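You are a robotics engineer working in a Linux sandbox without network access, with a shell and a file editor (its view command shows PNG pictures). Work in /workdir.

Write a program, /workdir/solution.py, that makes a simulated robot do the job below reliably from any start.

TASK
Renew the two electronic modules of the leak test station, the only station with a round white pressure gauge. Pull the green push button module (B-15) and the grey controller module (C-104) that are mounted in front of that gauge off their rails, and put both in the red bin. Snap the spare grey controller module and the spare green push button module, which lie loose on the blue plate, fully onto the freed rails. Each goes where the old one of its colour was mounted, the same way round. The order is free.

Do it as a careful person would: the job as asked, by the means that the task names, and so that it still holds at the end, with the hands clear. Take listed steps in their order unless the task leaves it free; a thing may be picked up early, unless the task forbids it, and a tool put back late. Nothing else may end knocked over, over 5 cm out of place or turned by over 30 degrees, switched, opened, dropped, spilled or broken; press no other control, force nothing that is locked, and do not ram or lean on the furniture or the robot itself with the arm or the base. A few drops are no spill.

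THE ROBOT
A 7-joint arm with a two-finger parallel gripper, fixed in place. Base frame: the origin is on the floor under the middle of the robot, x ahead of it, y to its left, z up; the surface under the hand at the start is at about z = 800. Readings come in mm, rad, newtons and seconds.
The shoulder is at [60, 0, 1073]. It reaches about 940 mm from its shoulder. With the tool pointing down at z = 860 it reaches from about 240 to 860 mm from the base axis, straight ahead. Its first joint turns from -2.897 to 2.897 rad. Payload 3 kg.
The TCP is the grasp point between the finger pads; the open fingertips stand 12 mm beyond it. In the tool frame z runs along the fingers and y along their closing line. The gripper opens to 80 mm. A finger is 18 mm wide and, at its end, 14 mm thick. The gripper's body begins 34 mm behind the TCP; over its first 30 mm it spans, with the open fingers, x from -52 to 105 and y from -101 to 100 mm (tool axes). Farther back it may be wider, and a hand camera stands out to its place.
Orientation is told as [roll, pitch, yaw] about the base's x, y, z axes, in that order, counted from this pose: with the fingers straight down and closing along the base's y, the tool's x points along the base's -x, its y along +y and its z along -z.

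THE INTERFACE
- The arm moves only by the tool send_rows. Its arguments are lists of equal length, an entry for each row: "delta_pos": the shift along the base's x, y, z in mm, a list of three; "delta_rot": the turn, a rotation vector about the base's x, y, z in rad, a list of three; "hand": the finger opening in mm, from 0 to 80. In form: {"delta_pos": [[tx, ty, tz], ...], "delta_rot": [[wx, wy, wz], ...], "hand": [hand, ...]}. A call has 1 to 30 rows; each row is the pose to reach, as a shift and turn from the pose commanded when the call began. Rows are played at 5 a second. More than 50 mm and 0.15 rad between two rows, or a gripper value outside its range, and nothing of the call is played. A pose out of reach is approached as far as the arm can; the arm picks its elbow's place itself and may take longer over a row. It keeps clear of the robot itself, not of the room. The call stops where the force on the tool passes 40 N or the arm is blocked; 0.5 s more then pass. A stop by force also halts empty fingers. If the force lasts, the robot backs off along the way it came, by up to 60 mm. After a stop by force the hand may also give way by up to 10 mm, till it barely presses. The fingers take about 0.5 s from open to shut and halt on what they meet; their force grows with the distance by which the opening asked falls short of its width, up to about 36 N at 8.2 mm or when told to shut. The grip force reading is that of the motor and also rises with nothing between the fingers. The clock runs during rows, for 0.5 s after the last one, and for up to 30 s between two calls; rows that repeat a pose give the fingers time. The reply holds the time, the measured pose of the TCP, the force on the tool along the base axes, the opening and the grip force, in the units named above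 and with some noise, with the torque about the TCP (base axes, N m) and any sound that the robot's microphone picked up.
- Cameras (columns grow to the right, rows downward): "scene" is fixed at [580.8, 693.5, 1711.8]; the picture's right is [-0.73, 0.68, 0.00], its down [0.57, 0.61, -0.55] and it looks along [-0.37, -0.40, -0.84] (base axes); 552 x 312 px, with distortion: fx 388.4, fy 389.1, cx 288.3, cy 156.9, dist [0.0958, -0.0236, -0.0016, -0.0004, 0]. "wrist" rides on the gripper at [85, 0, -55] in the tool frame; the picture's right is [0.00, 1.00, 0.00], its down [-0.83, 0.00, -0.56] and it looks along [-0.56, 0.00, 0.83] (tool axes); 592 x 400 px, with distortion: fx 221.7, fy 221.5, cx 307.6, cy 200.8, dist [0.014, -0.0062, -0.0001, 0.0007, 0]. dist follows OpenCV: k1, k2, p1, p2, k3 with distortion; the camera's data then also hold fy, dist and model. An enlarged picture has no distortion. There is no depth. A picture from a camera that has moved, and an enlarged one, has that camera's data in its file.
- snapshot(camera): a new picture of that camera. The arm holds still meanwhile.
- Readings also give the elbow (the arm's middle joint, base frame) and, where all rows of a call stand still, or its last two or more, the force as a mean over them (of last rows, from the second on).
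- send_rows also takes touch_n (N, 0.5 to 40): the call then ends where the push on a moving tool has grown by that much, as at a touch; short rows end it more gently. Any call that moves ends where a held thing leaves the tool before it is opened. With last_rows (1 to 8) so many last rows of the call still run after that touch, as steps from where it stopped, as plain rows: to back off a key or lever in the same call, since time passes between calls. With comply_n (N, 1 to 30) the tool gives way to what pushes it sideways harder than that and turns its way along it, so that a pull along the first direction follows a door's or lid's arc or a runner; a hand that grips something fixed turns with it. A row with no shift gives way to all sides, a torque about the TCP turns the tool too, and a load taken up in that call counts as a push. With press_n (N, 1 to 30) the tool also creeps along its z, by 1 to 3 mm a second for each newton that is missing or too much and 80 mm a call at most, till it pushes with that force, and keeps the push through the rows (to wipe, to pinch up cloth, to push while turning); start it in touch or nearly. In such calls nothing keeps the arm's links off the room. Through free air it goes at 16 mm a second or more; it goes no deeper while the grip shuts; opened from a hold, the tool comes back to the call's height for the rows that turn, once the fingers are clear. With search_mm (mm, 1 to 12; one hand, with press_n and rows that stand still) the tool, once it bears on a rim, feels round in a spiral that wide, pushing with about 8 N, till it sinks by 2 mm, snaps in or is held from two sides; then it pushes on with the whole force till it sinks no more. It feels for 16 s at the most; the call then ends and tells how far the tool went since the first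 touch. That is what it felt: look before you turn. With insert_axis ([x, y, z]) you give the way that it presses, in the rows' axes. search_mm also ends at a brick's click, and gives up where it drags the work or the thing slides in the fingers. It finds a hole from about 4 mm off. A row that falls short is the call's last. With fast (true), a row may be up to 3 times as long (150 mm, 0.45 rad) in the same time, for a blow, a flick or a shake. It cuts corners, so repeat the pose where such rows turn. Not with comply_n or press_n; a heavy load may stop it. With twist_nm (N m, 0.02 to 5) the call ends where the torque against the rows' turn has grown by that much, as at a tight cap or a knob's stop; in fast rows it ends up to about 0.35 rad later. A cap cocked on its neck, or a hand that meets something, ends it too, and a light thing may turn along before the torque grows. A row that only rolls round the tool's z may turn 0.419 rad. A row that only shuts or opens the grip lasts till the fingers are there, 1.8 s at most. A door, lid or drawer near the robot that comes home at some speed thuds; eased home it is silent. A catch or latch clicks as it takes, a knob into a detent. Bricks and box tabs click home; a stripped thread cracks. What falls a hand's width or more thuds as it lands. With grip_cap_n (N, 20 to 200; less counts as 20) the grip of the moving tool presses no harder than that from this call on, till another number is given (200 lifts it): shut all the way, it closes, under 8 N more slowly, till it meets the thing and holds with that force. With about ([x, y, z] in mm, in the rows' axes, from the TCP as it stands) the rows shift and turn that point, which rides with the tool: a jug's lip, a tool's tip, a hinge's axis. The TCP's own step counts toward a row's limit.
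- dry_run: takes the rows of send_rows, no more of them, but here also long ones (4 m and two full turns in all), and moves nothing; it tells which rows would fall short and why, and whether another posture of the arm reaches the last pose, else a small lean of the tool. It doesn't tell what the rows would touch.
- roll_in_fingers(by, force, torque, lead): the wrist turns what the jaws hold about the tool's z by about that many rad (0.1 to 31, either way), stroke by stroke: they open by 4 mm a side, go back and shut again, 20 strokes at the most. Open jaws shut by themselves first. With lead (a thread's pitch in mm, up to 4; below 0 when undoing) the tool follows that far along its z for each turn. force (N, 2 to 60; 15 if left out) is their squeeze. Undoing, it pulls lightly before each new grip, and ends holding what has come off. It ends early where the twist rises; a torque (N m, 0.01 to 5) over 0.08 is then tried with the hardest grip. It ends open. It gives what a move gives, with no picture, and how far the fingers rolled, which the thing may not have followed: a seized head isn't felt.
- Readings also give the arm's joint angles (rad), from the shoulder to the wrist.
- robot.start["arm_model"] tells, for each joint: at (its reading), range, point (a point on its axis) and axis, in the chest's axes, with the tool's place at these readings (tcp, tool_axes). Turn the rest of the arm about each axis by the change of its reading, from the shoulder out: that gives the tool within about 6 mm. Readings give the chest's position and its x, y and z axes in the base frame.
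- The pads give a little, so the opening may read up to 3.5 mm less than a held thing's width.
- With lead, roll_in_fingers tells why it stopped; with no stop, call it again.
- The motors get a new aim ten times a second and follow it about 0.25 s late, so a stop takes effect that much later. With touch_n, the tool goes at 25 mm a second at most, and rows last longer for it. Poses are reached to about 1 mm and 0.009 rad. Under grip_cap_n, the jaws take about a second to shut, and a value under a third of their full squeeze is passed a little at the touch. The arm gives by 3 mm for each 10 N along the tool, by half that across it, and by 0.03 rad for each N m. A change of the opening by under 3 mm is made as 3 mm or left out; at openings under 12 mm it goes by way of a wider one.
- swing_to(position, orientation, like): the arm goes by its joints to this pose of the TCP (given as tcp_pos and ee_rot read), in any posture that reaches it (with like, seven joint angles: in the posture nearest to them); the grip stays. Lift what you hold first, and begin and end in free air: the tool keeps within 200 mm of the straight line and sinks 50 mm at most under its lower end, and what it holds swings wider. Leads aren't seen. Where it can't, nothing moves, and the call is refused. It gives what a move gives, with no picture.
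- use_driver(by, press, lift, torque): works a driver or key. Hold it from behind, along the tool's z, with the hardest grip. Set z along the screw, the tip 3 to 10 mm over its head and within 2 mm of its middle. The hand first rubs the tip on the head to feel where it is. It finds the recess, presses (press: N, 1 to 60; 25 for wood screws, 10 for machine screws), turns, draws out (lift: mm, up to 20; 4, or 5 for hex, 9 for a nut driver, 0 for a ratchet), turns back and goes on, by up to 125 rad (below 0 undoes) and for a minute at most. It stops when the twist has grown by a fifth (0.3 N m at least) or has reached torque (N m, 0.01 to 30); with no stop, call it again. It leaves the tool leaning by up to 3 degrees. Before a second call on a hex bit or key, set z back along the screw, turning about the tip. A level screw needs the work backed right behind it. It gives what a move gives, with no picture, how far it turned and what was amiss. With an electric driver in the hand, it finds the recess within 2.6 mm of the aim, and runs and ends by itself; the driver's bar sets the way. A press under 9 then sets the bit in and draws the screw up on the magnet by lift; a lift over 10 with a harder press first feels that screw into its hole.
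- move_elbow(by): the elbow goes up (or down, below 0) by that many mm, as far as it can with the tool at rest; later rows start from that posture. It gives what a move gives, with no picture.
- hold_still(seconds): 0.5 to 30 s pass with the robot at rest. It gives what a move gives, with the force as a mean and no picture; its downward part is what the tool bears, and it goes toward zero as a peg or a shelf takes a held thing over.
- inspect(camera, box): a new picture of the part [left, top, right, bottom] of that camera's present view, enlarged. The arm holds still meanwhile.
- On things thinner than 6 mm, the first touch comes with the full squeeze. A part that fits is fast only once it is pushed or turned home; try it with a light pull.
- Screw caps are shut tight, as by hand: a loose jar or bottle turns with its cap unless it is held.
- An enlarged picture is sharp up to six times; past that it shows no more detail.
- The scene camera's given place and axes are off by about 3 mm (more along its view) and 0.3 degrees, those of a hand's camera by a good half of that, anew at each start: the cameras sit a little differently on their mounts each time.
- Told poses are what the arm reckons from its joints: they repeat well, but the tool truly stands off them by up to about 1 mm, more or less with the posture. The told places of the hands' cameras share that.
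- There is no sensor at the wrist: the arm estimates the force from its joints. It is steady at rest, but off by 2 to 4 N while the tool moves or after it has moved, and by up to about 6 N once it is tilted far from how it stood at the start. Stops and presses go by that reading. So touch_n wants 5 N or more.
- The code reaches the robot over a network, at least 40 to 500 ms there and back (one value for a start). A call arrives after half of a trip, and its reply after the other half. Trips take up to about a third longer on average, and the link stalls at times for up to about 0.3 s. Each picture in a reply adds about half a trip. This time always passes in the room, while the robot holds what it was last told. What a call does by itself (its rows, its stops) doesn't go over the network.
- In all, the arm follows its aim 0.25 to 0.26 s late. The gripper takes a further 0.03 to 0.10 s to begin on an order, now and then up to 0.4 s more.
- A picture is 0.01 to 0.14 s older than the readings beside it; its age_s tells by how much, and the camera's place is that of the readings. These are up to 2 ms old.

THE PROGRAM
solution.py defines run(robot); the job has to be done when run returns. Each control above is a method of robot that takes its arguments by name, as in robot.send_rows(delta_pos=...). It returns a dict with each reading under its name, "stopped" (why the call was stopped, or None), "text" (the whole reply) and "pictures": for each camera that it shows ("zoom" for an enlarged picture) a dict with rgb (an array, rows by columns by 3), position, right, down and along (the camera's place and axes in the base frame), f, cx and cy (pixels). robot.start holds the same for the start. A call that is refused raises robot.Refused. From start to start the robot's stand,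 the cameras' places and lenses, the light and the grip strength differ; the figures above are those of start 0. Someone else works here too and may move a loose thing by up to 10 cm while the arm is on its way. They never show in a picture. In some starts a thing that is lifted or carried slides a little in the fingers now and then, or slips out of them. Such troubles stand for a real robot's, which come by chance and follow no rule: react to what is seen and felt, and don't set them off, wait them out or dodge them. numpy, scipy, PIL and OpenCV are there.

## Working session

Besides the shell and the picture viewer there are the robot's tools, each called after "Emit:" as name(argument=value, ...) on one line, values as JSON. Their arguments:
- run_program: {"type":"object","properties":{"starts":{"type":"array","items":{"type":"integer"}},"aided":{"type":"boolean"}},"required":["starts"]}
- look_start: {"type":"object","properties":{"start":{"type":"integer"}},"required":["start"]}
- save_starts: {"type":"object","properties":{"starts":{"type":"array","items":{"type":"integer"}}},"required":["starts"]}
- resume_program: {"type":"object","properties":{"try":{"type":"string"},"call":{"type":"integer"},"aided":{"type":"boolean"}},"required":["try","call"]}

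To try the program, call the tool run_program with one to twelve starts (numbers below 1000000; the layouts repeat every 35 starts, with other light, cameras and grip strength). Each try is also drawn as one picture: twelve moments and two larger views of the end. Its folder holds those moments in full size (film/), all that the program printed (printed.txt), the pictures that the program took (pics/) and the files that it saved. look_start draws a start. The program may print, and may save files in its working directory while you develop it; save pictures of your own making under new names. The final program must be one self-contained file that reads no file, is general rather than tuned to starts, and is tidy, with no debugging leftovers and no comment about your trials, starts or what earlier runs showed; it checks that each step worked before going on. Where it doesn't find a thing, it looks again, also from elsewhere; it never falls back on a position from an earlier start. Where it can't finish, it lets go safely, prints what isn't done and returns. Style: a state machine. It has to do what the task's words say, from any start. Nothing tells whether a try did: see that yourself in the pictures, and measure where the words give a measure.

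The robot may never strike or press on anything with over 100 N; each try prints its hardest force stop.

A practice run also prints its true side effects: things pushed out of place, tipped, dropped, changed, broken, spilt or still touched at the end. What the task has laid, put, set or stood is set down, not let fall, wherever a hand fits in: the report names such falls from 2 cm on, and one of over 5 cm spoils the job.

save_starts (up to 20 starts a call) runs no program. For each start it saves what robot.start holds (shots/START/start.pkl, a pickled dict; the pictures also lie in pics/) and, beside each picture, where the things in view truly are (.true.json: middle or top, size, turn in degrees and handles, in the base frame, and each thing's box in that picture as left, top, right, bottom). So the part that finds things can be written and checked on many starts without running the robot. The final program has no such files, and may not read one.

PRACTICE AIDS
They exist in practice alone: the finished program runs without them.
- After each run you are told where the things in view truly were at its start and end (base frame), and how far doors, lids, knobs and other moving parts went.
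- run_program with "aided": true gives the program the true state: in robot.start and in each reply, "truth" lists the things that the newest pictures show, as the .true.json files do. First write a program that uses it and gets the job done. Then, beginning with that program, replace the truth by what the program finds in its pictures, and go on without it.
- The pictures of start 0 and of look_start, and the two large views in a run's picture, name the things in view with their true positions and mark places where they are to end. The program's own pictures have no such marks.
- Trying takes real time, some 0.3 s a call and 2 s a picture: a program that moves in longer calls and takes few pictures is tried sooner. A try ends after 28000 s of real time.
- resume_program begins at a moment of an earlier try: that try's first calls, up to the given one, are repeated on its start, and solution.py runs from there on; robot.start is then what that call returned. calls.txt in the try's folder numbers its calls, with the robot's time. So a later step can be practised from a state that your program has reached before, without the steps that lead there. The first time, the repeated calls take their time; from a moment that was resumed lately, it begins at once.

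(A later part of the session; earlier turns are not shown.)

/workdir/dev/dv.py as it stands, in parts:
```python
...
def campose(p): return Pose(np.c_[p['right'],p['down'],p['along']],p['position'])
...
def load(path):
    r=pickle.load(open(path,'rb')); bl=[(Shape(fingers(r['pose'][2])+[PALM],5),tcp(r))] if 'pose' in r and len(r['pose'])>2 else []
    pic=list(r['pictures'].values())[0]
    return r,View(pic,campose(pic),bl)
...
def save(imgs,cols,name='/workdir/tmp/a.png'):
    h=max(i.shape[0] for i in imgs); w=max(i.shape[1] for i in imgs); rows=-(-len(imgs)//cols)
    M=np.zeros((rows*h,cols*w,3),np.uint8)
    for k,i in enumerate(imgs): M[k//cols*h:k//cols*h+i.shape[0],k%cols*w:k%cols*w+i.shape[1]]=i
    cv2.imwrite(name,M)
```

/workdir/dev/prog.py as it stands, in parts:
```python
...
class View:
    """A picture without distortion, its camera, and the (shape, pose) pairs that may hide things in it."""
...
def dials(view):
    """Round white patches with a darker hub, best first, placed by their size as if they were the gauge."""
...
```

Emit:
run_program(starts=[176,177,178,179,180,181,182,183,184,185,186,187])

```text
start 176: the program ran to its end; ended at 294 s after 151 calls; force stops 0; side effects: none; picture: runs/050_start176/film.png
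truly, at the start (base frame, mm): push button module middle [448.0, 601.0, 901.0], turned -45.0 degrees; reject bin middle [463.0, 209.0, 862.0], turned -135.0 degrees; controller module middle [365.0, 649.0, 917.0], turned -45.0 degrees; spare run switch middle [234.0, 467.0, 887.0], turned to 0.0 degrees (shut 0.0, open 70.0); spare stop button middle [319.0, 375.0, 843.0], slid to -0.0 (shut 0.0, open 3.0); spare start button middle [303.0, 392.0, 843.0], slid to -0.0 (shut 0.0, open 3.0); push button module middle [325.0, 381.0, 825.0], turned -45.0 degrees; controller module middle [224.0, 479.0, 841.0], turned -45.0 degrees; leak test run switch middle [375.0, 637.0, 963.0], turned to 70.0 degrees (shut 0.0, open 70.0); gauging data cable middle [489.0, 425.0, 855.0]; gauging data plug middle [549.0, 467.0, 917.0], turned -45.0 degrees; leak test stop button middle [442.0, 595.0, 920.0], slid to -0.0 (shut 0.0, open 3.0); leak test start button middle [426.0, 611.0, 920.0], slid to -0.0 (shut 0.0, open 3.0); leak test data plug middle [304.0, 655.0, 917.0], turned -45.0 degrees
truly, at the end (base frame, mm): push button module middle [419.0, 235.0, 829.0], turned -133.0 degrees; reject bin middle [463.0, 209.0, 862.0], turned -135.0 degrees; leak test controller rail middle [369.0, 653.0, 878.0], turned -45.0 degrees; controller module middle [498.0, 171.0, 845.0], turned -133.0 degrees; spare run switch middle [375.0, 638.0, 963.0], turned to 0.0 degrees (shut 0.0, open 70.0); leak test stop button middle [413.0, 241.0, 848.0], slid to -0.0 (shut 0.0, open 3.0); leak test start button middle [428.0, 258.0, 848.0], slid to -0.0 (shut 0.0, open 3.0); spare stop button middle [442.0, 594.0, 919.0], slid to -0.0 (shut 0.0, open 3.0); gauging data plug middle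 [549.0, 467.0, 917.0], turned -45.0 degrees; spare start button middle [426.0, 611.0, 919.0], slid to -0.0 (shut 0.0, open 3.0); leak test data plug middle [304.0, 655.0, 917.0], turned -45.0 degrees; gauging data cable middle [489.0, 425.0, 855.0]; leak test run switch middle [487.0, 161.0, 891.0], turned to 70.0 degrees (shut 0.0, open 70.0)
truly, parts that move: spare run switch turns from 0 (shut) to 70 (open) degrees: 0 at the start, 0 to 0 on the way, 0 at the end; spare stop button slides from 0 (shut) to 3 (open) mm: -0 at the start, -0 to -0 on the way, -0 at the end; spare start button slides from 0 (shut) to 3 (open) mm: -0 at the start, -0 to -0 on the way, -0 at the end; leak test run switch turns from 0 (shut) to 70 (open) degrees: 70 at the start, 70 to 70 on the way, 70 at the end; leak test stop button slides from 0 (shut) to 3 (open) mm: -0 at the start, -0 to -0 on the way, -0 at the end; leak test start button slides from 0 (shut) to 3 (open) mm: -0 at the start, -0 to -0 on the way, -0 at the end; pressure knob turns from 0 (shut) to 270 (open) degrees: 225 at the start, 225 to 225 on the way, 225 at the end; gauging run switch turns from 0 (shut) to 70 (open) degrees: 70 at the start, 70 to 70 on the way, 70 at the end
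Both modules are renewed.

start 177: the program ran to its end; ended at 289 s after 146 calls; force stops 0; side effects: none; picture: runs/050_start177/film.png
truly, at the start (base frame, mm): push button module middle [692.0, 108.0, 901.0], turned -90.0 degrees; reject bin middle [425.0, -180.0, 862.0], turned -180.0 degrees; controller module middle [667.0, 200.0, 917.0], turned -90.0 degrees; spare run switch middle [446.0, 165.0, 887.0], turned to 0.0 degrees (shut 0.0, open 70.0); leak test data plug middle [628.0, 248.0, 917.0], turned -90.0 degrees; controller module middle [447.0, 180.0, 841.0], turned -90.0 degrees; leak test data cable middle [589.0, 234.0, 847.0]; leak test run switch middle [666.0, 185.0, 963.0], turned to 70.0 degrees (shut 0.0, open 70.0)
truly, at the end (base frame, mm): push button module middle [410.0, -129.0, 829.0], turned -179.0 degrees; reject bin middle [425.0, -180.0, 862.0], turned 180.0 degrees; leak test controller rail middle [673.0, 201.0, 878.0], turned -90.0 degrees; controller module middle [414.0, -243.0, 845.0], turned -180.0 degrees; spare run switch middle [666.0, 186.0, 963.0], turned to 0.0 degrees (shut 0.0, open 70.0); leak test stop button middle [410.0, -120.0, 848.0], slid to -0.0 (shut 0.0, open 3.0); leak test start button middle [433.0, -120.0, 848.0], slid to -0.0 (shut 0.0, open 3.0); spare stop button middle [683.0, 109.0, 919.0], slid to -0.0 (shut 0.0, open 3.0); gauging data plug middle [668.0, -58.0, 917.0], turned -90.0 degrees; spare start button middle [683.0, 132.0, 919.0], slid to -0.0 (shut 0.0, open 3.0); gauging data cable middle [596.0, -45.0, 855.0]; leak test data plug middle [628.0, 248.0, 917.0], turned -90.0 degrees
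truly, parts that move: spare run switch turns from 0 (shut) to 70 (open) degrees: 0 at the start, 0 to 0 on the way, 0 at the end; leak test run switch turns from 0 (shut) to 70 (open) degrees: 70 at the start, 70 to 70 on the way, 70 at the end; leak test start button slides from 0 (shut) to 3 (open) mm: -0 at the start, -0 to -0 on the way, -0 at the end; leak test stop button slides from 0 (shut) to 3 (open) mm: -0 at the start, -0 to -0 on the way, -0 at the end; pressure knob turns from 0 (shut) to 270 (open) degrees: 225 at the start, 225 to 225 on the way, 225 at the end; gauging run switch turns from 0 (shut) to 70 (open) degrees: 70 at the start, 70 to 70 on the way, 70 at the end; test ram slides from 0 (shut) to 36 (open) mm: -0 at the start, -0 to -0 on the way, -0 at the end; spare start button slides from 0 (shut) to 3 (open) mm: -0 at the start, -0 to -0 on the way, -0 at the end
Both modules are renewed.

start 178: the program ran to its end; ended at 327 s after 144 calls; force stops 0; side effects: none; picture: runs/050_start178/film.png
truly, at the start (base frame, mm): push button module middle [377.0, 601.0, 901.0], turned -45.0 degrees; reject bin middle [392.0, 209.0, 862.0], turned -135.0 degrees; leak test controller rail middle [299.0, 653.0, 878.0], turned -45.0 degrees; controller module middle [295.0, 649.0, 917.0], turned -45.0 degrees; spare run switch middle [163.0, 467.0, 887.0], turned to 0.0 degrees (shut 0.0, open 70.0); controller module middle [153.0, 479.0, 841.0], turned -45.0 degrees; leak test data plug middle [233.0, 655.0, 917.0], turned -45.0 degrees; leak test run switch middle [304.0, 637.0, 963.0], turned to 70.0 degrees (shut 0.0, open 70.0); spare start button middle [232.0, 392.0, 843.0], slid to -0.0 (shut 0.0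, open 3.0); leak test data cable middle [215.0, 617.0, 847.0]; spare stop button middle [248.0, 375.0, 843.0], slid to -0.0 (shut 0.0, open 3.0); push button module middle [254.0, 381.0, 825.0], turned -45.0 degrees; leak test start button middle [355.0, 611.0, 920.0], slid to -0.0 (shut 0.0, open 3.0); leak test stop button middle [371.0, 595.0, 920.0], slid to -0.0 (shut 0.0, open 3.0)
truly, at the end (base frame, mm): push button module middle [348.0, 236.0, 829.0], turned -133.0 degrees; reject bin middle [392.0, 209.0, 862.0], turned -135.0 degrees; leak test controller rail middle [299.0, 653.0, 878.0], turned -45.0 degrees; controller module middle [431.0, 168.0, 845.0], turned -134.0 degrees; spare run switch middle [304.0, 638.0, 963.0], turned to 0.0 degrees (shut 0.0, open 70.0); leak test stop button middle [342.0, 242.0, 848.0], slid to -0.0 (shut 0.0, open 3.0); leak test start button middle [357.0, 259.0, 848.0], slid to -0.0 (shut 0.0, open 3.0); spare stop button middle [371.0, 595.0, 919.0], slid to -0.0 (shut 0.0, open 3.0); spare start button middle [354.0, 611.0, 919.0], slid to -0.0 (shut 0.0, open 3.0); gauging data plug middle [478.0, 467.0, 917.0], turned -45.0 degrees; leak test data plug middle [233.0, 655.0, 917.0], turned -45.0 degrees; gauging data cable middle [418.0, 425.0, 855.0]
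truly, parts that move: spare run switch turns from 0 (shut) to 70 (open) degrees: 0 at the start, 0 to 0 on the way, 0 at the end; leak test run switch turns from 0 (shut) to 70 (open) degrees: 70 at the start, 70 to 70 on the way, 70 at the end; spare start button slides from 0 (shut) to 3 (open) mm: -0 at the start, -0 to -0 on the way, -0 at the end; spare stop button slides from 0 (shut) to 3 (open) mm: -0 at the start, -0 to -0 on the way, -0 at the end; leak test start button slides from 0 (shut) to 3 (open) mm: -0 at the start, -0 to -0 on the way, -0 at the end; leak test stop button slides from 0 (shut) to 3 (open) mm: -0 at the start, -0 to -0 on the way, -0 at the end; pressure knob turns from 0 (shut) to 270 (open) degrees: 225 at the start, 225 to 225 on the way, 225 at the end; gauging run switch turns from 0 (shut) to 70 (open) degrees: 70 at the start, 70 to 70 on the way, 70 at the end
Both modules are renewed.

start 179: the program ran to its end; ended at 350 s after 151 calls; force stops 0; side effects: none; picture: runs/050_start179/film.png
truly, at the start (base frame, mm): push button module middle [342.0, 565.0, 901.0], turned -45.0 degrees; reject bin middle [357.0, 173.0, 862.0], turned -135.0 degrees; controller module middle [259.0, 614.0, 917.0], turned -45.0 degrees; spare run switch middle [128.0, 432.0, 887.0], turned to 0.0 degrees (shut 0.0, open 70.0); controller module middle [118.0, 443.0, 841.0], turned -45.0 degrees; spare start button middle [196.0, 356.0, 843.0], slid to -0.0 (shut 0.0, open 3.0); spare stop button middle [213.0, 340.0, 843.0], slid to -0.0 (shut 0.0, open 3.0); leak test data plug middle [198.0, 620.0, 917.0], turned -45.0 degrees
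truly, at the end (base frame, mm): push button module middle [311.0, 200.0, 829.0], turned -133.0 degrees; reject bin middle [357.0, 173.0, 862.0], turned -135.0 degrees; leak test controller rail middle [263.0, 618.0, 878.0], turned -45.0 degrees; controller module middle [394.0, 134.0, 845.0], turned -131.0 degrees; spare run switch middle [268.0, 603.0, 963.0], turned to 0.0 degrees (shut 0.0, open 70.0); leak test stop button middle [305.0, 206.0, 848.0], slid to -0.0 (shut 0.0, open 3.0); leak test start button middle [321.0, 223.0, 848.0], slid to -0.0 (shut 0.0, open 3.0); spare stop button middle [335.0, 560.0, 919.0], slid to -0.0 (shut 0.0, open 3.0); gauging data plug middle [443.0, 432.0, 917.0], turned -45.0 degrees; spare start button middle [319.0, 576.0, 919.0], slid to -0.0 (shut 0.0, open 3.0); gauging data cable middle [383.0, 389.0, 855.0]; leak test data plug middle [198.0, 620.0, 917.0], turned -45.0 degrees; leak test run switch middle [383.0, 123.0, 891.0], turned to 70.0 degrees (shut 0.0, open 70.0)
truly, parts that move: spare run switch turns from 0 (shut) to 70 (open) degrees: 0 at the start, 0 to 0 on the way, 0 at the end; spare start button slides from 0 (shut) to 3 (open) mm: -0 at the start, -0 to -0 on the way, -0 at the end; spare stop button slides from 0 (shut) to 3 (open) mm: -0 at the start, -0 to -0 on the way, -0 at the end; leak test run switch turns from 0 (shut) to 70 (open) degrees: 70 at the start, 70 to 70 on the way, 70 at the end; leak test stop button slides from 0 (shut) to 3 (open) mm: -0 at the start, -0 to -0 on the way, -0 at the end; leak test start button slides from 0 (shut) to 3 (open) mm: -0 at the start, -0 to -0 on the way, -0 at the end; pressure knob turns from 0 (shut) to 270 (open) degrees: 225 at the start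, 225 to 225 on the way, 225 at the end; gauging run switch turns from 0 (shut) to 70 (open) degrees: 70 at the start, 70 to 70 on the way, 70 at the end
Both modules are renewed.

start 180: the program ran to its end; ended at 309 s after 144 calls; force stops 0; side effects: none; picture: runs/050_start180/film.png
truly, at the start (base frame, mm): push button module middle [342.0, 636.0, 901.0], turned -45.0 degrees; reject bin middle [357.0, 244.0, 862.0], turned -135.0 degrees; controller module middle [259.0, 684.0, 917.0], turned -45.0 degrees; spare run switch middle [128.0, 503.0, 887.0], turned to 0.0 degrees (shut 0.0, open 70.0); leak test run switch middle [269.0, 673.0, 963.0], turned to 70.0 degrees (shut 0.0, open 70.0); spare start button middle [196.0, 427.0, 843.0], slid to -0.0 (shut 0.0, open 3.0); spare stop button middle [213.0, 411.0, 843.0], slid to -0.0 (shut 0.0, open 3.0); controller module middle [118.0, 514.0, 841.0], turned -45.0 degrees; leak test data plug middle [198.0, 690.0, 917.0], turned -45.0 degrees; push button module middle [219.0, 417.0, 825.0], turned -45.0 degrees; leak test stop button middle [336.0, 630.0, 920.0], slid to -0.0 (shut 0.0, open 3.0); leak test start button middle [319.0, 646.0, 920.0], slid to -0.0 (shut 0.0, open 3.0); gauging data plug middle [443.0, 502.0, 917.0], turned -45.0 degrees
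truly, at the end (base frame, mm): push button module middle [310.0, 270.0, 829.0], turned -133.0 degrees; reject bin middle [357.0, 244.0, 862.0], turned -135.0 degrees; leak test controller rail middle [263.0, 688.0, 878.0], turned -45.0 degrees; controller module middle [394.0, 192.0, 845.0], turned -135.0 degrees; spare run switch middle [268.0, 674.0, 963.0], turned to 0.0 degrees (shut 0.0, open 70.0); leak test stop button middle [304.0, 276.0, 848.0], slid to -0.0 (shut 0.0, open 3.0); leak test start button middle [320.0, 292.0, 848.0], slid to -0.0 (shut 0.0, open 3.0); spare stop button middle [335.0, 631.0, 920.0], slid to -0.0 (shut 0.0, open 3.0); gauging data plug middle [443.0, 502.0, 917.0], turned -45.0 degrees; spare start button middle [319.0, 647.0, 919.0], slid to -0.0 (shut 0.0, open 3.0); leak test data plug middle [198.0, 690.0, 917.0], turned -45.0 degrees; gauging data cable middle [383.0, 460.0, 855.0]
truly, parts that move: spare run switch turns from 0 (shut) to 70 (open) degrees: 0 at the start, 0 to 0 on the way, 0 at the end; leak test run switch turns from 0 (shut) to 70 (open) degrees: 70 at the start, 70 to 70 on the way, 70 at the end; spare start button slides from 0 (shut) to 3 (open) mm: -0 at the start, -0 to -0 on the way, -0 at the end; spare stop button slides from 0 (shut) to 3 (open) mm: -0 at the start, -0 to -0 on the way, -0 at the end; leak test stop button slides from 0 (shut) to 3 (open) mm: -0 at the start, -0 to -0 on the way, -0 at the end; leak test start button slides from 0 (shut) to 3 (open) mm: -0 at the start, -0 to -0 on the way, -0 at the end; pressure knob turns from 0 (shut) to 270 (open) degrees: 225 at the start, 225 to 225 on the way, 225 at the end; gauging run switch turns from 0 (shut) to 70 (open)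 degrees: 70 at the start, 70 to 70 on the way, 70 at the end
Both modules are renewed.

start 181: the program ran to its end; ended at 347 s after 143 calls; force stops 0; side effects: none; picture: runs/050_start181/film.png
truly, at the start (base frame, mm): leak test button rail middle [695.0, 108.0, 878.0], turned -90.0 degrees; push button module middle [692.0, 108.0, 901.0], turned -90.0 degrees; reject bin middle [425.0, -180.0, 862.0], turned 180.0 degrees; controller module middle [667.0, 200.0, 917.0], turned -90.0 degrees; spare run switch middle [446.0, 165.0, 887.0], turned to 0.0 degrees (shut 0.0, open 70.0); leak test data plug middle [628.0, 248.0, 917.0], turned -90.0 degrees; controller module middle [447.0, 180.0, 841.0], turned -90.0 degrees; leak test run switch middle [666.0, 185.0, 963.0], turned to 70.0 degrees (shut 0.0, open 70.0); leak test data cable middle [589.0, 234.0, 847.0]; spare start button middle [441.0, 63.0, 843.0], slid to -0.0 (shut 0.0, open 3.0); leak test start button middle [683.0, 131.0, 920.0], slid to -0.0 (shut 0.0, open 3.0); spare stop button middle [441.0, 40.0, 843.0], slid to -0.0 (shut 0.0, open 3.0); leak test stop button middle [683.0, 108.0, 920.0], slid to -0.0 (shut 0.0, open 3.0); push button module middle [450.0, 40.0, 825.0], turned -90.0 degrees
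truly, at the end (base frame, mm): leak test button rail middle [695.0, 108.0, 878.0], turned -90.0 degrees; push button module middle [411.0, -128.0, 829.0], turned -178.0 degrees; reject bin middle [425.0, -180.0, 862.0], turned 180.0 degrees; leak test controller rail middle [673.0, 200.0, 878.0], turned -90.0 degrees; controller module middle [414.0, -243.0, 845.0], turned -180.0 degrees; spare run switch middle [666.0, 185.0, 963.0], turned to 0.0 degrees (shut 0.0, open 70.0); leak test stop button middle [411.0, -120.0, 848.0], slid to -0.0 (shut 0.0, open 3.0); leak test start button middle [434.0, -119.0, 848.0], slid to -0.0 (shut 0.0, open 3.0); spare stop button middle [683.0, 108.0, 919.0], slid to -0.0 (shut 0.0, open 3.0); gauging data plug middle [668.0, -58.0, 917.0], turned -90.0 degrees; spare start button middle [683.0, 131.0, 919.0], slid to -0.0 (shut 0.0, open 3.0); leak test data plug middle [628.0, 248.0, 917.0], turned -90.0 degrees; gauging data cable middle [596.0, -45.0, 855.0]
truly, parts that move: spare run switch turns from 0 (shut) to 70 (open) degrees: 0 at the start, 0 to 0 on the way, 0 at the end; leak test run switch turns from 0 (shut) to 70 (open) degrees: 70 at the start, 70 to 70 on the way, 70 at the end; spare start button slides from 0 (shut) to 3 (open) mm: -0 at the start, -0 to -0 on the way, -0 at the end; leak test start button slides from 0 (shut) to 3 (open) mm: -0 at the start, -0 to -0 on the way, -0 at the end; spare stop button slides from 0 (shut) to 3 (open) mm: -0 at the start, -0 to -0 on the way, -0 at the end; leak test stop button slides from 0 (shut) to 3 (open) mm: -0 at the start, -0 to -0 on the way, -0 at the end; pressure knob turns from 0 (shut) to 270 (open) degrees: 225 at the start, 225 to 225 on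 the way, 225 at the end; gauging run switch turns from 0 (shut) to 70 (open) degrees: 70 at the start, 70 to 70 on the way, 70 at the end
Both modules are renewed.

start 182: the program ran to its end; ended at 342 s after 143 calls; force stops 0; side effects: none; picture: runs/050_start182/film.png
truly, at the start (base frame, mm): push button module middle [377.0, 601.0, 901.0], turned -45.0 degrees; reject bin middle [392.0, 209.0, 862.0], turned -135.0 degrees; controller module middle [295.0, 649.0, 917.0], turned -45.0 degrees; leak test run switch middle [304.0, 637.0, 963.0], turned to 70.0 degrees (shut 0.0, open 70.0); spare run switch middle [163.0, 467.0, 887.0], turned to 0.0 degrees (shut 0.0, open 70.0); leak test data plug middle [233.0, 655.0, 917.0], turned -45.0 degrees; controller module middle [153.0, 479.0, 841.0], turned -45.0 degrees; leak test start button middle [355.0, 611.0, 920.0], slid to -0.0 (shut 0.0, open 3.0); leak test stop button middle [371.0, 595.0, 920.0], slid to -0.0 (shut 0.0, open 3.0); leak test data cable middle [215.0, 617.0, 847.0]; spare start button middle [232.0, 392.0, 843.0], slid to -0.0 (shut 0.0, open 3.0); spare stop button middle [248.0, 375.0, 843.0], slid to -0.0 (shut 0.0, open 3.0); push button module middle [254.0, 381.0, 825.0], turned -45.0 degrees
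truly, at the end (base frame, mm): push button module middle [352.0, 239.0, 829.0], turned -133.0 degrees; reject bin middle [392.0, 209.0, 862.0], turned -135.0 degrees; leak test controller rail middle [299.0, 653.0, 878.0], turned -45.0 degrees; controller module middle [433.0, 167.0, 845.0], turned -134.0 degrees; spare run switch middle [304.0, 639.0, 963.0], turned to 0.0 degrees (shut 0.0, open 70.0); leak test stop button middle [346.0, 245.0, 848.0], slid to -0.0 (shut 0.0, open 3.0); leak test start button middle [361.0, 262.0, 848.0], slid to -0.0 (shut 0.0, open 3.0); spare stop button middle [371.0, 595.0, 919.0], slid to -0.0 (shut 0.0, open 3.0); gauging data plug middle [478.0, 467.0, 917.0], turned -45.0 degrees; spare start button middle [354.0, 611.0, 919.0], slid to -0.0 (shut 0.0, open 3.0); leak test data plug middle [233.0, 655.0, 917.0], turned -45.0 degrees; gauging data cable middle [418.0, 425.0, 855.0]
truly, parts that move: leak test run switch turns from 0 (shut) to 70 (open) degrees: 70 at the start, 70 to 70 on the way, 70 at the end; spare run switch turns from 0 (shut) to 70 (open) degrees: 0 at the start, 0 to 0 on the way, 0 at the end; leak test start button slides from 0 (shut) to 3 (open) mm: -0 at the start, -0 to -0 on the way, -0 at the end; leak test stop button slides from 0 (shut) to 3 (open) mm: -0 at the start, -0 to -0 on the way, -0 at the end; spare start button slides from 0 (shut) to 3 (open) mm: -0 at the start, -0 to -0 on the way, -0 at the end; spare stop button slides from 0 (shut) to 3 (open) mm: -0 at the start, -0 to -0 on the way, -0 at the end; pressure knob turns from 0 (shut) to 270 (open) degrees: 225 at the start, 225 to 225 on the way, 225 at the end; gauging run switch turns from 0 (shut) to 70 (open)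 degrees: 70 at the start, 70 to 70 on the way, 70 at the end
Both modules are renewed.

start 183: the program ran to its end; ended at 277 s after 141 calls; force stops 0; side effects: none; picture: runs/050_start183/film.png
truly, at the start (base frame, mm): push button module middle [342.0, 565.0, 901.0], turned -45.0 degrees; reject bin middle [357.0, 173.0, 862.0], turned -135.0 degrees; leak test controller rail middle [263.0, 618.0, 878.0], turned -45.0 degrees; controller module middle [259.0, 614.0, 917.0], turned -45.0 degrees; gauging run switch middle [514.0, 414.0, 963.0], turned to 70.0 degrees (shut 0.0, open 70.0); gauging data plug middle [443.0, 432.0, 917.0], turned -45.0 degrees; leak test run switch middle [269.0, 602.0, 963.0], turned to 70.0 degrees (shut 0.0, open 70.0); leak test stop button middle [336.0, 559.0, 920.0], slid to -0.0 (shut 0.0, open 3.0); leak test start button middle [319.0, 576.0, 920.0], slid to -0.0 (shut 0.0, open 3.0); controller module middle [504.0, 426.0, 917.0], turned -45.0 degrees; gauging data cable middle [383.0, 389.0, 855.0]; spare run switch middle [128.0, 432.0, 887.0], turned to 0.0 degrees (shut 0.0, open 70.0); gauging start button middle [549.0, 379.0, 920.0], slid to -0.0 (shut 0.0, open 3.0); spare stop button middle [213.0, 340.0, 843.0], slid to -0.0 (shut 0.0, open 3.0); spare start button middle [196.0, 356.0, 843.0], slid to -0.0 (shut 0.0, open 3.0); gauging stop button middle [566.0, 362.0, 920.0], slid to -0.0 (shut 0.0, open 3.0)
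truly, at the end (base frame, mm): push button module middle [313.0, 199.0, 829.0], turned -133.0 degrees; reject bin middle [357.0, 173.0, 862.0], turned -135.0 degrees; leak test controller rail middle [263.0, 618.0, 878.0], turned -45.0 degrees; controller module middle [397.0, 131.0, 845.0], turned -134.0 degrees; spare run switch middle [269.0, 603.0, 963.0], turned to 0.0 degrees (shut 0.0, open 70.0); leak test stop button middle [307.0, 205.0, 848.0], slid to -0.0 (shut 0.0, open 3.0); leak test start button middle [323.0, 222.0, 848.0], slid to -0.0 (shut 0.0, open 3.0); spare stop button middle [335.0, 560.0, 920.0], slid to -0.0 (shut 0.0, open 3.0); gauging data plug middle [443.0, 432.0, 917.0], turned -45.0 degrees; spare start button middle [319.0, 576.0, 920.0], slid to -0.0 (shut 0.0, open 3.0); gauging data cable middle [383.0, 389.0, 855.0]; leak test data plug middle [198.0, 620.0, 917.0], turned -45.0 degrees
truly, parts that move: gauging run switch turns from 0 (shut) to 70 (open) degrees: 70 at the start, 70 to 70 on the way, 70 at the end; leak test run switch turns from 0 (shut) to 70 (open) degrees: 70 at the start, 70 to 70 on the way, 70 at the end; leak test stop button slides from 0 (shut) to 3 (open) mm: -0 at the start, -0 to -0 on the way, -0 at the end; leak test start button slides from 0 (shut) to 3 (open) mm: -0 at the start, -0 to -0 on the way, -0 at the end; spare run switch turns from 0 (shut) to 70 (open) degrees: 0 at the start, 0 to 0 on the way, 0 at the end; gauging start button slides from 0 (shut) to 3 (open) mm: -0 at the start, -0 to -0 on the way, -0 at the end; spare stop button slides from 0 (shut) to 3 (open) mm: -0 at the start, -0 to -0 on the way, -0 at the end; spare start button slides from 0 (shut) to 3 (open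) mm: -0 at the start, -0 to -0 on the way, -0 at the end
Both modules are renewed.

start 184: the program ran to its end; ended at 653 s after 363 calls; force stops 1, the hardest at 40 N; side effects: none; picture: runs/050_start184/film.png
truly, at the start (base frame, mm): push button module middle [342.0, 636.0, 901.0], turned -45.0 degrees; reject bin middle [357.0, 244.0, 862.0], turned -135.0 degrees; controller module middle [259.0, 684.0, 917.0], turned -45.0 degrees; spare run switch middle [128.0, 503.0, 887.0], turned to 0.0 degrees (shut 0.0, open 70.0); controller module middle [118.0, 514.0, 841.0], turned -45.0 degrees; spare start button middle [197.0, 427.0, 843.0], slid to -0.0 (shut 0.0, open 3.0); leak test run switch middle [269.0, 673.0, 963.0], turned to 70.0 degrees (shut 0.0, open 70.0); spare stop button middle [213.0, 411.0, 843.0], slid to -0.0 (shut 0.0, open 3.0); leak test data plug middle [198.0, 690.0, 917.0], turned -45.0 degrees; push button module middle [219.0, 417.0, 825.0], turned -45.0 degrees
truly, at the end (base frame, mm): push button module middle [307.0, 265.0, 829.0], turned -133.0 degrees; reject bin middle [357.0, 244.0, 862.0], turned -135.0 degrees; controller module middle [259.0, 684.0, 917.0], turned -45.0 degrees; leak test stop button middle [301.0, 271.0, 848.0], slid to -0.0 (shut 0.0, open 3.0); leak test start button middle [317.0, 287.0, 848.0], slid to -0.0 (shut 0.0, open 3.0); gauging run switch middle [514.0, 485.0, 963.0], turned to 70.0 degrees (shut 0.0, open 70.0); gauging data plug middle [443.0, 502.0, 917.0], turned -45.0 degrees; gauging data cable middle [383.0, 460.0, 855.0]; spare run switch middle [128.0, 503.0, 887.0], turned to 0.0 degrees (shut 0.0, open 70.0); controller module middle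 [504.0, 496.0, 917.0], turned -45.0 degrees; gauging start button middle [549.0, 449.0, 920.0], slid to -0.0 (shut 0.0, open 3.0); gauging stop button middle [566.0, 433.0, 920.0], slid to -0.0 (shut 0.0, open 3.0)
truly, parts that move: spare run switch turns from 0 (shut) to 70 (open) degrees: 0 at the start, 0 to 0 on the way, 0 at the end; spare start button slides from 0 (shut) to 3 (open) mm: -0 at the start, -0 to -0 on the way, -0 at the end; leak test run switch turns from 0 (shut) to 70 (open) degrees: 70 at the start, 70 to 70 on the way, 70 at the end; spare stop button slides from 0 (shut) to 3 (open) mm: -0 at the start, -0 to -0 on the way, -0 at the end; gauging run switch turns from 0 (shut) to 70 (open) degrees: 70 at the start, 70 to 70 on the way, 70 at the end; leak test stop button slides from 0 (shut) to 3 (open) mm: -0 at the start, -0 to -0 on the way, -0 at the end; test ram slides from 0 (shut) to 36 (open) mm: -0 at the start, -0 to -0 on the way, -0 at the end; leak test start button slides from 0 (shut) to 3 (open) mm: -0 at the start, -0 to -0 on the way, -0 at the end
Giving up: approach keeps failing.
Not done: the old controller module is not in the bin.
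Not done: the spare controller module is not on its rail.

start 185: the program ran to its end; ended at 294 s after 144 calls; force stops 0; side effects: none; picture: runs/050_start185/film.png
truly, at the start (base frame, mm): push button module middle [692.0, 108.0, 901.0], turned -90.0 degrees; reject bin middle [425.0, -180.0, 862.0], turned -180.0 degrees; controller module middle [667.0, 200.0, 917.0], turned -90.0 degrees; spare stop button middle [441.0, 40.0, 843.0], slid to -0.0 (shut 0.0, open 3.0); spare start button middle [441.0, 63.0, 843.0], slid to -0.0 (shut 0.0, open 3.0); gauging run switch middle [706.0, -121.0, 963.0], turned to 70.0 degrees (shut 0.0, open 70.0); gauging data plug middle [668.0, -58.0, 917.0], turned -90.0 degrees; spare run switch middle [446.0, 165.0, 887.0], turned to 0.0 degrees (shut 0.0, open 70.0); gauging data cable middle [596.0, -45.0, 855.0]; push button module middle [449.0, 40.0, 825.0], turned -90.0 degrees; controller module middle [707.0, -106.0, 917.0], turned -90.0 degrees; gauging start button middle [706.0, -171.0, 920.0], slid to -0.0 (shut 0.0, open 3.0); leak test run switch middle [666.0, 185.0, 963.0], turned to 70.0 degrees (shut 0.0, open 70.0); leak test stop button middle [683.0, 108.0, 920.0], slid to -0.0 (shut 0.0, open 3.0); gauging stop button middle [706.0, -194.0, 920.0], slid to -0.0 (shut 0.0, open 3.0)
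truly, at the end (base frame, mm): push button module middle [411.0, -130.0, 829.0], turned -178.0 degrees; reject bin middle [425.0, -180.0, 862.0], turned 180.0 degrees; leak test controller rail middle [673.0, 201.0, 878.0], turned -90.0 degrees; controller module middle [423.0, -239.0, 845.0], turned -180.0 degrees; spare run switch middle [666.0, 186.0, 963.0], turned to 0.0 degrees (shut 0.0, open 70.0); leak test stop button middle [411.0, -122.0, 848.0], slid to -0.0 (shut 0.0, open 3.0); leak test start button middle [434.0, -121.0, 848.0], slid to -0.0 (shut 0.0, open 3.0); spare stop button middle [683.0, 109.0, 919.0], slid to -0.0 (shut 0.0, open 3.0); gauging data plug middle [668.0, -58.0, 917.0], turned -90.0 degrees; spare start button middle [683.0, 132.0, 919.0], slid to -0.0 (shut 0.0, open 3.0); leak test data plug middle [628.0, 248.0, 917.0], turned -90.0 degrees; gauging data cable middle [596.0, -45.0, 855.0]
truly, parts that move: spare stop button slides from 0 (shut) to 3 (open) mm: -0 at the start, -0 to -0 on the way, -0 at the end; spare start button slides from 0 (shut) to 3 (open) mm: -0 at the start, -0 to -0 on the way, -0 at the end; gauging run switch turns from 0 (shut) to 70 (open) degrees: 70 at the start, 70 to 70 on the way, 70 at the end; spare run switch turns from 0 (shut) to 70 (open) degrees: 0 at the start, 0 to 0 on the way, 0 at the end; gauging start button slides from 0 (shut) to 3 (open) mm: -0 at the start, -0 to -0 on the way, -0 at the end; leak test run switch turns from 0 (shut) to 70 (open) degrees: 70 at the start, 70 to 70 on the way, 70 at the end; leak test stop button slides from 0 (shut) to 3 (open) mm: -0 at the start, -0 to -0 on the way, -0 at the end; gauging stop button slides from 0 (shut) to 3 (open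) mm: -0 at the start, -0 to -0 on the way, -0 at the end
Both modules are renewed.

start 186: the program ran to its end; ended at 388 s after 171 calls; force stops 0; side effects: none; picture: runs/050_start186/film.png
truly, at the start (base frame, mm): push button module middle [377.0, 601.0, 901.0], turned -45.0 degrees; reject bin middle [392.0, 209.0, 862.0], turned -135.0 degrees; controller module middle [294.0, 649.0, 917.0], turned -45.0 degrees; spare run switch middle [163.0, 467.0, 887.0], turned to 0.0 degrees (shut 0.0, open 70.0); leak test run switch middle [304.0, 638.0, 963.0], turned to 70.0 degrees (shut 0.0, open 70.0); leak test stop button middle [371.0, 595.0, 920.0], slid to -0.0 (shut 0.0, open 3.0); leak test data plug middle [233.0, 655.0, 917.0], turned -45.0 degrees; leak test start button middle [355.0, 611.0, 920.0], slid to -0.0 (shut 0.0, open 3.0); spare start button middle [232.0, 392.0, 843.0], slid to -0.0 (shut 0.0, open 3.0); spare stop button middle [248.0, 376.0, 843.0], slid to -0.0 (shut 0.0, open 3.0); controller module middle [153.0, 479.0, 841.0], turned -45.0 degrees; push button module middle [254.0, 382.0, 825.0], turned -45.0 degrees; gauging data plug middle [478.0, 467.0, 917.0], turned -45.0 degrees; leak test data cable middle [215.0, 617.0, 847.0]; gauging data cable middle [418.0, 425.0, 855.0]; gauging run switch middle [549.0, 450.0, 963.0], turned to 70.0 degrees (shut 0.0, open 70.0)
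truly, at the end (base frame, mm): push button module middle [348.0, 233.0, 829.0], turned -133.0 degrees; reject bin middle [392.0, 209.0, 862.0], turned -135.0 degrees; leak test controller rail middle [298.0, 653.0, 878.0], turned -45.0 degrees; controller module middle [429.0, 166.0, 845.0], turned -134.0 degrees; spare run switch middle [304.0, 638.0, 963.0], turned to 0.0 degrees (shut 0.0, open 70.0); leak test stop button middle [341.0, 239.0, 848.0], slid to -0.0 (shut 0.0, open 3.0); leak test start button middle [357.0, 256.0, 848.0], slid to -0.0 (shut 0.0, open 3.0); spare stop button middle [371.0, 595.0, 919.0], slid to -0.0 (shut 0.0, open 3.0); gauging data plug middle [478.0, 467.0, 917.0], turned -45.0 degrees; spare start button middle [354.0, 612.0, 919.0], slid to -0.0 (shut 0.0, open 3.0); gauging data cable middle [418.0, 425.0, 855.0]; leak test data plug middle [233.0, 655.0, 917.0], turned -45.0 degrees
truly, parts that move: spare run switch turns from 0 (shut) to 70 (open) degrees: 0 at the start, 0 to 0 on the way, 0 at the end; leak test run switch turns from 0 (shut) to 70 (open) degrees: 70 at the start, 70 to 70 on the way, 70 at the end; leak test stop button slides from 0 (shut) to 3 (open) mm: -0 at the start, -0 to -0 on the way, -0 at the end; leak test start button slides from 0 (shut) to 3 (open) mm: -0 at the start, -0 to -0 on the way, -0 at the end; spare start button slides from 0 (shut) to 3 (open) mm: -0 at the start, -0 to -0 on the way, -0 at the end; spare stop button slides from 0 (shut) to 3 (open) mm: -0 at the start, -0 to -0 on the way, -0 at the end; gauging run switch turns from 0 (shut) to 70 (open) degrees: 70 at the start, 70 to 70 on the way, 70 at the end; pressure knob turns from 0 (shut) to 270 (open) degrees: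 225 at the start, 225 to 225 on the way, 225 at the end
The spare controller module slipped out of the fingers.
Both modules are renewed.

start 187: the program ran to its end; ended at 427 s after 151 calls; force stops 0; side effects: none; picture: runs/050_start187/film.png
truly, at the start (base frame, mm): leak test button rail middle [344.0, 568.0, 878.0], turned -45.0 degrees; push button module middle [342.0, 565.0, 901.0], turned -45.0 degrees; reject bin middle [357.0, 173.0, 862.0], turned -135.0 degrees; leak test controller rail middle [263.0, 618.0, 878.0], turned -45.0 degrees; controller module middle [259.0, 614.0, 917.0], turned -45.0 degrees; gauging run switch middle [514.0, 414.0, 963.0], turned to 70.0 degrees (shut 0.0, open 70.0); gauging data plug middle [443.0, 432.0, 917.0], turned -45.0 degrees; gauging start button middle [549.0, 379.0, 920.0], slid to -0.0 (shut 0.0, open 3.0); controller module middle [504.0, 426.0, 917.0], turned -45.0 degrees; gauging stop button middle [566.0, 362.0, 920.0], slid to -0.0 (shut 0.0, open 3.0); gauging data cable middle [383.0, 389.0, 855.0]; push button module middle [572.0, 368.0, 901.0], turned -45.0 degrees; spare stop button middle [213.0, 340.0, 843.0], slid to -0.0 (shut 0.0, open 3.0); light sensor stand middle [664.0, 314.0, 1021.0], turned -45.0 degrees; spare start button middle [196.0, 356.0, 843.0], slid to -0.0 (shut 0.0, open 3.0); push button module middle [219.0, 346.0, 825.0], turned -45.0 degrees
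truly, at the end (base frame, mm): push button module middle [307.0, 187.0, 829.0], turned -132.0 degrees; reject bin middle [356.0, 172.0, 862.0], turned -134.0 degrees; leak test controller rail middle [263.0, 618.0, 878.0], turned -45.0 degrees; controller module middle [397.0, 130.0, 845.0], turned -134.0 degrees; spare run switch middle [268.0, 603.0, 963.0], turned to 0.0 degrees (shut 0.0, open 70.0); leak test stop button middle [300.0, 193.0, 848.0], slid to -0.0 (shut 0.0, open 3.0); leak test start button middle [316.0, 210.0, 848.0], slid to -0.0 (shut 0.0, open 3.0); spare stop button middle [335.0, 560.0, 919.0], slid to -0.0 (shut 0.0, open 3.0); gauging data plug middle [443.0, 432.0, 917.0], turned -45.0 degrees; spare start button middle [319.0, 576.0, 919.0], slid to -0.0 (shut 0.0, open 3.0); gauging data cable middle [383.0, 389.0, 855.0]; leak test data plug middle [198.0, 620.0, 917.0], turned -45.0 degrees
truly, parts that move: gauging run switch turns from 0 (shut) to 70 (open) degrees: 70 at the start, 70 to 70 on the way, 70 at the end; gauging start button slides from 0 (shut) to 3 (open) mm: -0 at the start, -0 to -0 on the way, -0 at the end; gauging stop button slides from 0 (shut) to 3 (open) mm: -0 at the start, -0 to -0 on the way, -0 at the end; spare stop button slides from 0 (shut) to 3 (open) mm: -0 at the start, -0 to -0 on the way, -0 at the end; spare start button slides from 0 (shut) to 3 (open) mm: -0 at the start, -0 to -0 on the way, -0 at the end; leak test run switch turns from 0 (shut) to 70 (open) degrees: 70 at the start, 70 to 70 on the way, 70 at the end; leak test start button slides from 0 (shut) to 3 (open) mm: -0 at the start, -0 to -0 on the way, -0 at the end; leak test stop button slides from 0 (shut) to 3 (open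) mm: -0 at the start, -0 to -0 on the way, -0 at the end
The old push button module slipped out of the fingers.
Both modules are renewed.
```

```bash
cd /workdir; cp -r dev dev_bak_050; sed -n 20,135p runs/050_start184/calls.txt | awk '{printf "%s:%s:%s ", $1,$2,substr($4,1,4)}'; echo; cd dev; python3 - <<'E'
import glob,json
for f in sorted(glob.glob('/workdir/runs/050_start184/pics/*_zoom.json'))[11:45]:
    j=json.load(open(f)); print(f[-13:-10],j['position'],j['f'],end=' | ')
E
```

```text
20:81.3:send 21:81.5:insp 22:83.1:send 23:84.2:send 24:85.3:send 25:88.6:send 26:89.7:send 27:91.4:send 28:91.7:insp 29:94.5:send 30:96.6:send 31:101.4:dry_ 32:105.8:send 33:106.8:move 34:107.0:insp 35:115.8:insp 36:119.6:dry_ 37:120.7:send 38:122.1:move 39:122.3:insp 40:122.8:insp 41:124.3:send 42:125.4:send 43:126.5:send 44:133.0:send 45:135.4:send 46:137.2:send 47:140.1:send 48:142.2:send 49:142.4:insp 50:145.2:insp 51:146.2:dry_ 52:150.3:send 53:150.5:insp 54:153.7:send 55:153.9:insp 56:155.5:send 57:156.6:send 58:157.8:send 59:161.1:send 60:162.2:send 61:164.0:send 62:164.2:insp 63:167.0:send 64:170.0:send 65:170.2:insp 66:171.5:send 67:172.6:send 68:173.7:send 69:177.4:send 70:177.7:insp 71:179.0:send 72:180.1:send 73:181.3:send 74:184.6:send 75:190.2:send 76:190.4:insp 77:193.1:send 78:194.8:send 79:197.7:send 80:199.0:send 81:199.2:insp 82:202.4:send 83:202.6:insp 84:206.4:send 85:206.7:insp 86:208.1:send 87:209.3:send 88:210.4:send 89:212.9:send 90:214.4:send 91:216.5:send 92:220.2:send 93:220.4:insp 94:221.0:insp 95:221.6:insp 96:225.7:send 97:225.9:insp 98:229.2:send 99:229.4:insp 100:230.8:send 101:232.0:send 102:233.1:send 103:235.4:send 104:237.0:send 105:238.9:send 106:242.6:send 107:242.9:insp 108:243.4:insp 109:243.9:insp 110:248.0:send 111:248.2:insp 112:251.5:send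 113:251.7:insp 114:253.2:send 115:254.3:send 116:255.4:send 117:257.9:send 118:259.4:send 119:261.5:send 120:265.2:send 121:265.4:insp 122:266.1:insp 123:266.7:insp 124:270.8:send 125:271.0:insp 126:274.1:send 127:274.3:insp 128:275.8:send 129:276.9:send 130:278.0:send 131:280.6:send 132:282.2:send 133:284.3:send 134:288.0:send 135:288.3:insp 
025 [409.5, 569.1, 1048.5] 466.3 | 028 [408.6, 569.0, 1005.2] 369.8 | 036 [408.9, 569.2, 959.4] 311.3 | 045 [270.6, 214.8, 1076.1] 311.3 | 046 [270.6, 214.8, 1076.1] 221.3 | 052 [258.1, 203.4, 1069.7] 318.0 | 053 [258.1, 203.4, 1069.7] 221.8 | 064 [291.6, 248.8, 1131.2] 527.2 | 065 [291.6, 248.7, 1131.2] 708.2 | 069 [285.2, 348.7, 971.8] 466.3 | 071 [286.6, 349.8, 928.6] 369.8 | 079 [286.5, 349.5, 882.6] 313.5 | 083 [410.4, 568.9, 1036.4] 313.5 | 088 [409.2, 567.9, 967.3] 313.5 | 096 [409.4, 568.4, 958.7] 313.5 | 101 [408.8, 569.5, 1049.8] 468.9 | 104 [565.6, 438.2, 1085.8] 464.0 | 106 [566.8, 437.5, 1042.4] 374.2 | 115 [222.8, 223.4, 1290.4] 421.2 | 116 [222.9, 223.5, 1290.3] 1115.4 | 117 [222.9, 223.5, 1290.3] 1302.6 | 120 [566.5, 437.7, 1087.1] 464.0 | 122 [566.3, 438.6, 1042.2] 369.7 | 131 [222.4, 224.1, 1290.4] 421.3 | 132 [222.6, 224.1, 1290.3] 1108.6 | 133 [222.6, 224.2, 1290.3] 1314.0 | 135 [566.4, 436.9, 1087.1] 466.5 | 138 [566.3, 437.9, 1042.1] 371.1 | 147 [222.0, 223.2, 1290.9] 423.2 | 148 [222.1, 223.2, 1290.8] 1108.6 | 149 [222.2, 223.3, 1290.8] 1312.9 | 151 [567.1, 437.7, 1086.5] 464.2 | 153 [566.2, 438.2, 1041.7] 371.1 | 162 [222.4, 223.7, 1291.4] 423.2 | 
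```

View /workdir/runs/050_start184/film.png

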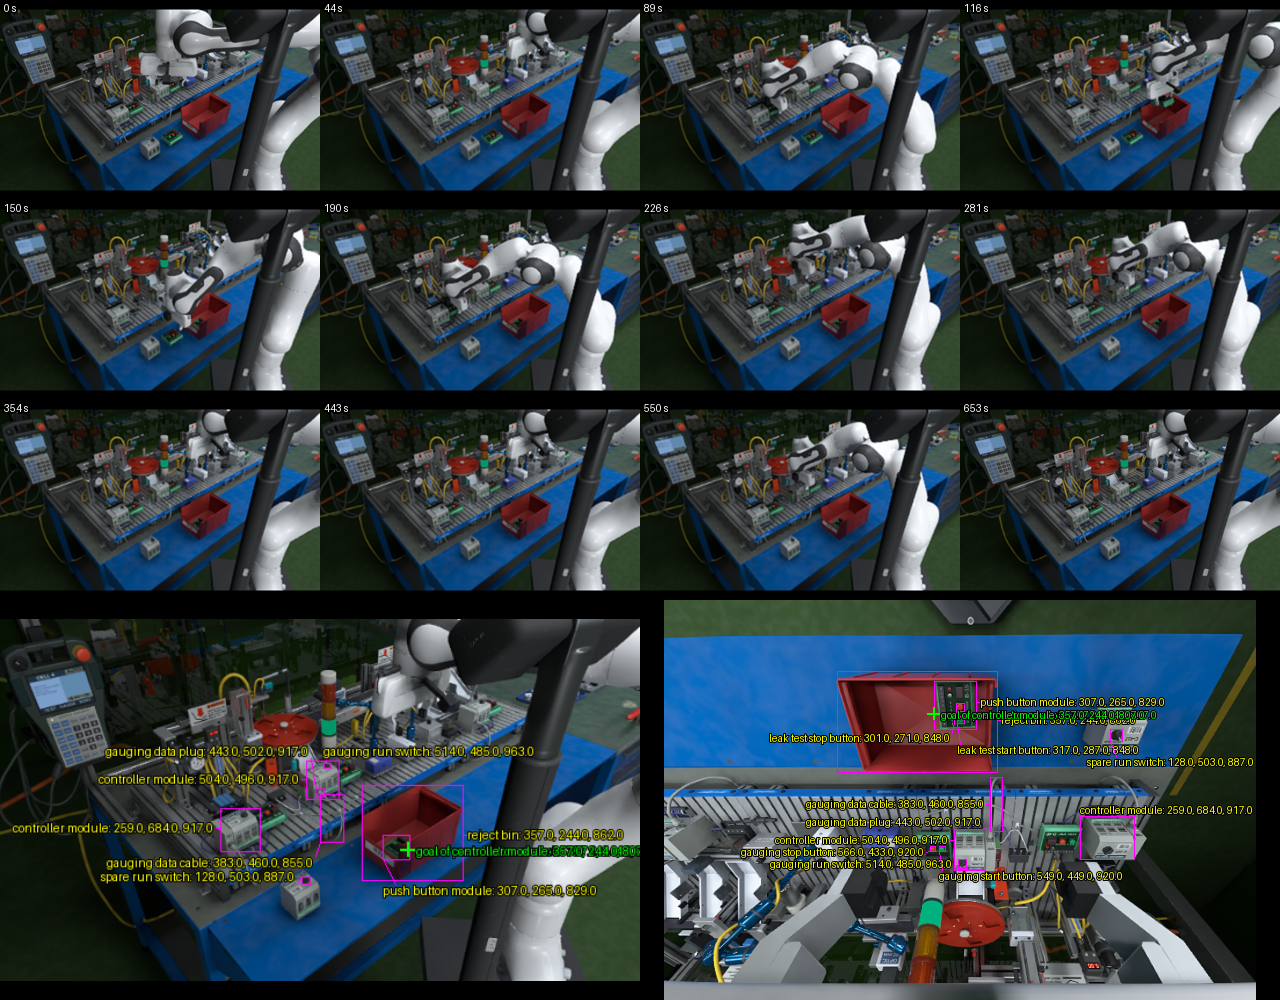

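```bash
cd /workdir/dev; ls ../runs/050_start184/pics | head -24 | tr '\n' ' '; cat > t50.py <<'E'
from dv import *
run='/workdir/runs/050_start184/pics/'
fs=sorted(glob.glob(run+'*.png'))[:12]
ims=[]
for f in fs:
    if 'scene' in f: continue
    j=json.load(open(f[:-3]+'json')); im=cv2.imread(f)
    j['rgb']=im[:,:,::-1]
    v=View(j,campose(j))
    print(f[-14:],j['position'],j['f'],[(round(d.merit,2),d.place.round(),d.marked) for d in dials(v)[:3]])
    cv2.putText(im,f[-14:-4],(5,20),0,.7,(0,255,255),2); ims.append(im)
save(ims[:9],3)
E
python3 t50.py
```

```text
000_scene.json 000_scene.png 000_wrist.json 000_wrist.png 002_wrist.json 002_wrist.png 003_wrist.json 003_wrist.png 005_zoom.json 005_zoom.png 007_zoom.json 007_zoom.png 008_zoom.json 008_zoom.png 010_zoom.json 010_zoom.png 011_zoom.json 011_zoom.png 014_wrist.json 014_wrist.png 015_zoom.json 015_zoom.png 016_zoom.json 016_zoom.png /000_wrist.png [-4.8, 423.6, 1293.8] 221.7 [(np.float64(1.01), array([ 372.,  801., 1044.]), np.True_)]
/002_wrist.png [52.1, 277.7, 1307.6] 221.7 [(np.float64(0.55), array([ 362.,  773., 1054.]), np.True_)]
/003_wrist.png [52.1, 277.7, 1307.6] 221.7 [(np.float64(1.29), array([ 540.,  759., 1162.]), False), (np.float64(0.89), array([ 271.,  444., 1080.]), np.False_), (np.float64(0.53), array([ 356.,  762., 1060.]), np.True_)]
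s/005_zoom.png [52.1, 277.7, 1307.6] 1333.4 [(np.float64(0.86), array([ 547.,  738., 1120.]), np.True_)]
s/007_zoom.png [328.6, 442.5, 1284.0] 353.8 [(np.float64(1.17), array([258., 609., 926.]), False)]
s/008_zoom.png [328.4, 442.5, 1284.0] 1093.3 []
s/010_zoom.png [328.4, 442.5, 1284.0] 348.1 []
s/011_zoom.png [328.4, 442.5, 1284.0] 942.9 [(np.float64(1.24), array([502., 454., 929.]), False)]
/014_wrist.png [221.4, 223.6, 1290.6] 221.7 [(np.float64(0.57), array([ 414.,  159., 1161.]), False)]
s/015_zoom.png [221.5, 223.7, 1290.6] 218.5 []
s/016_zoom.png [221.5, 223.8, 1290.6] 421.2 []
```

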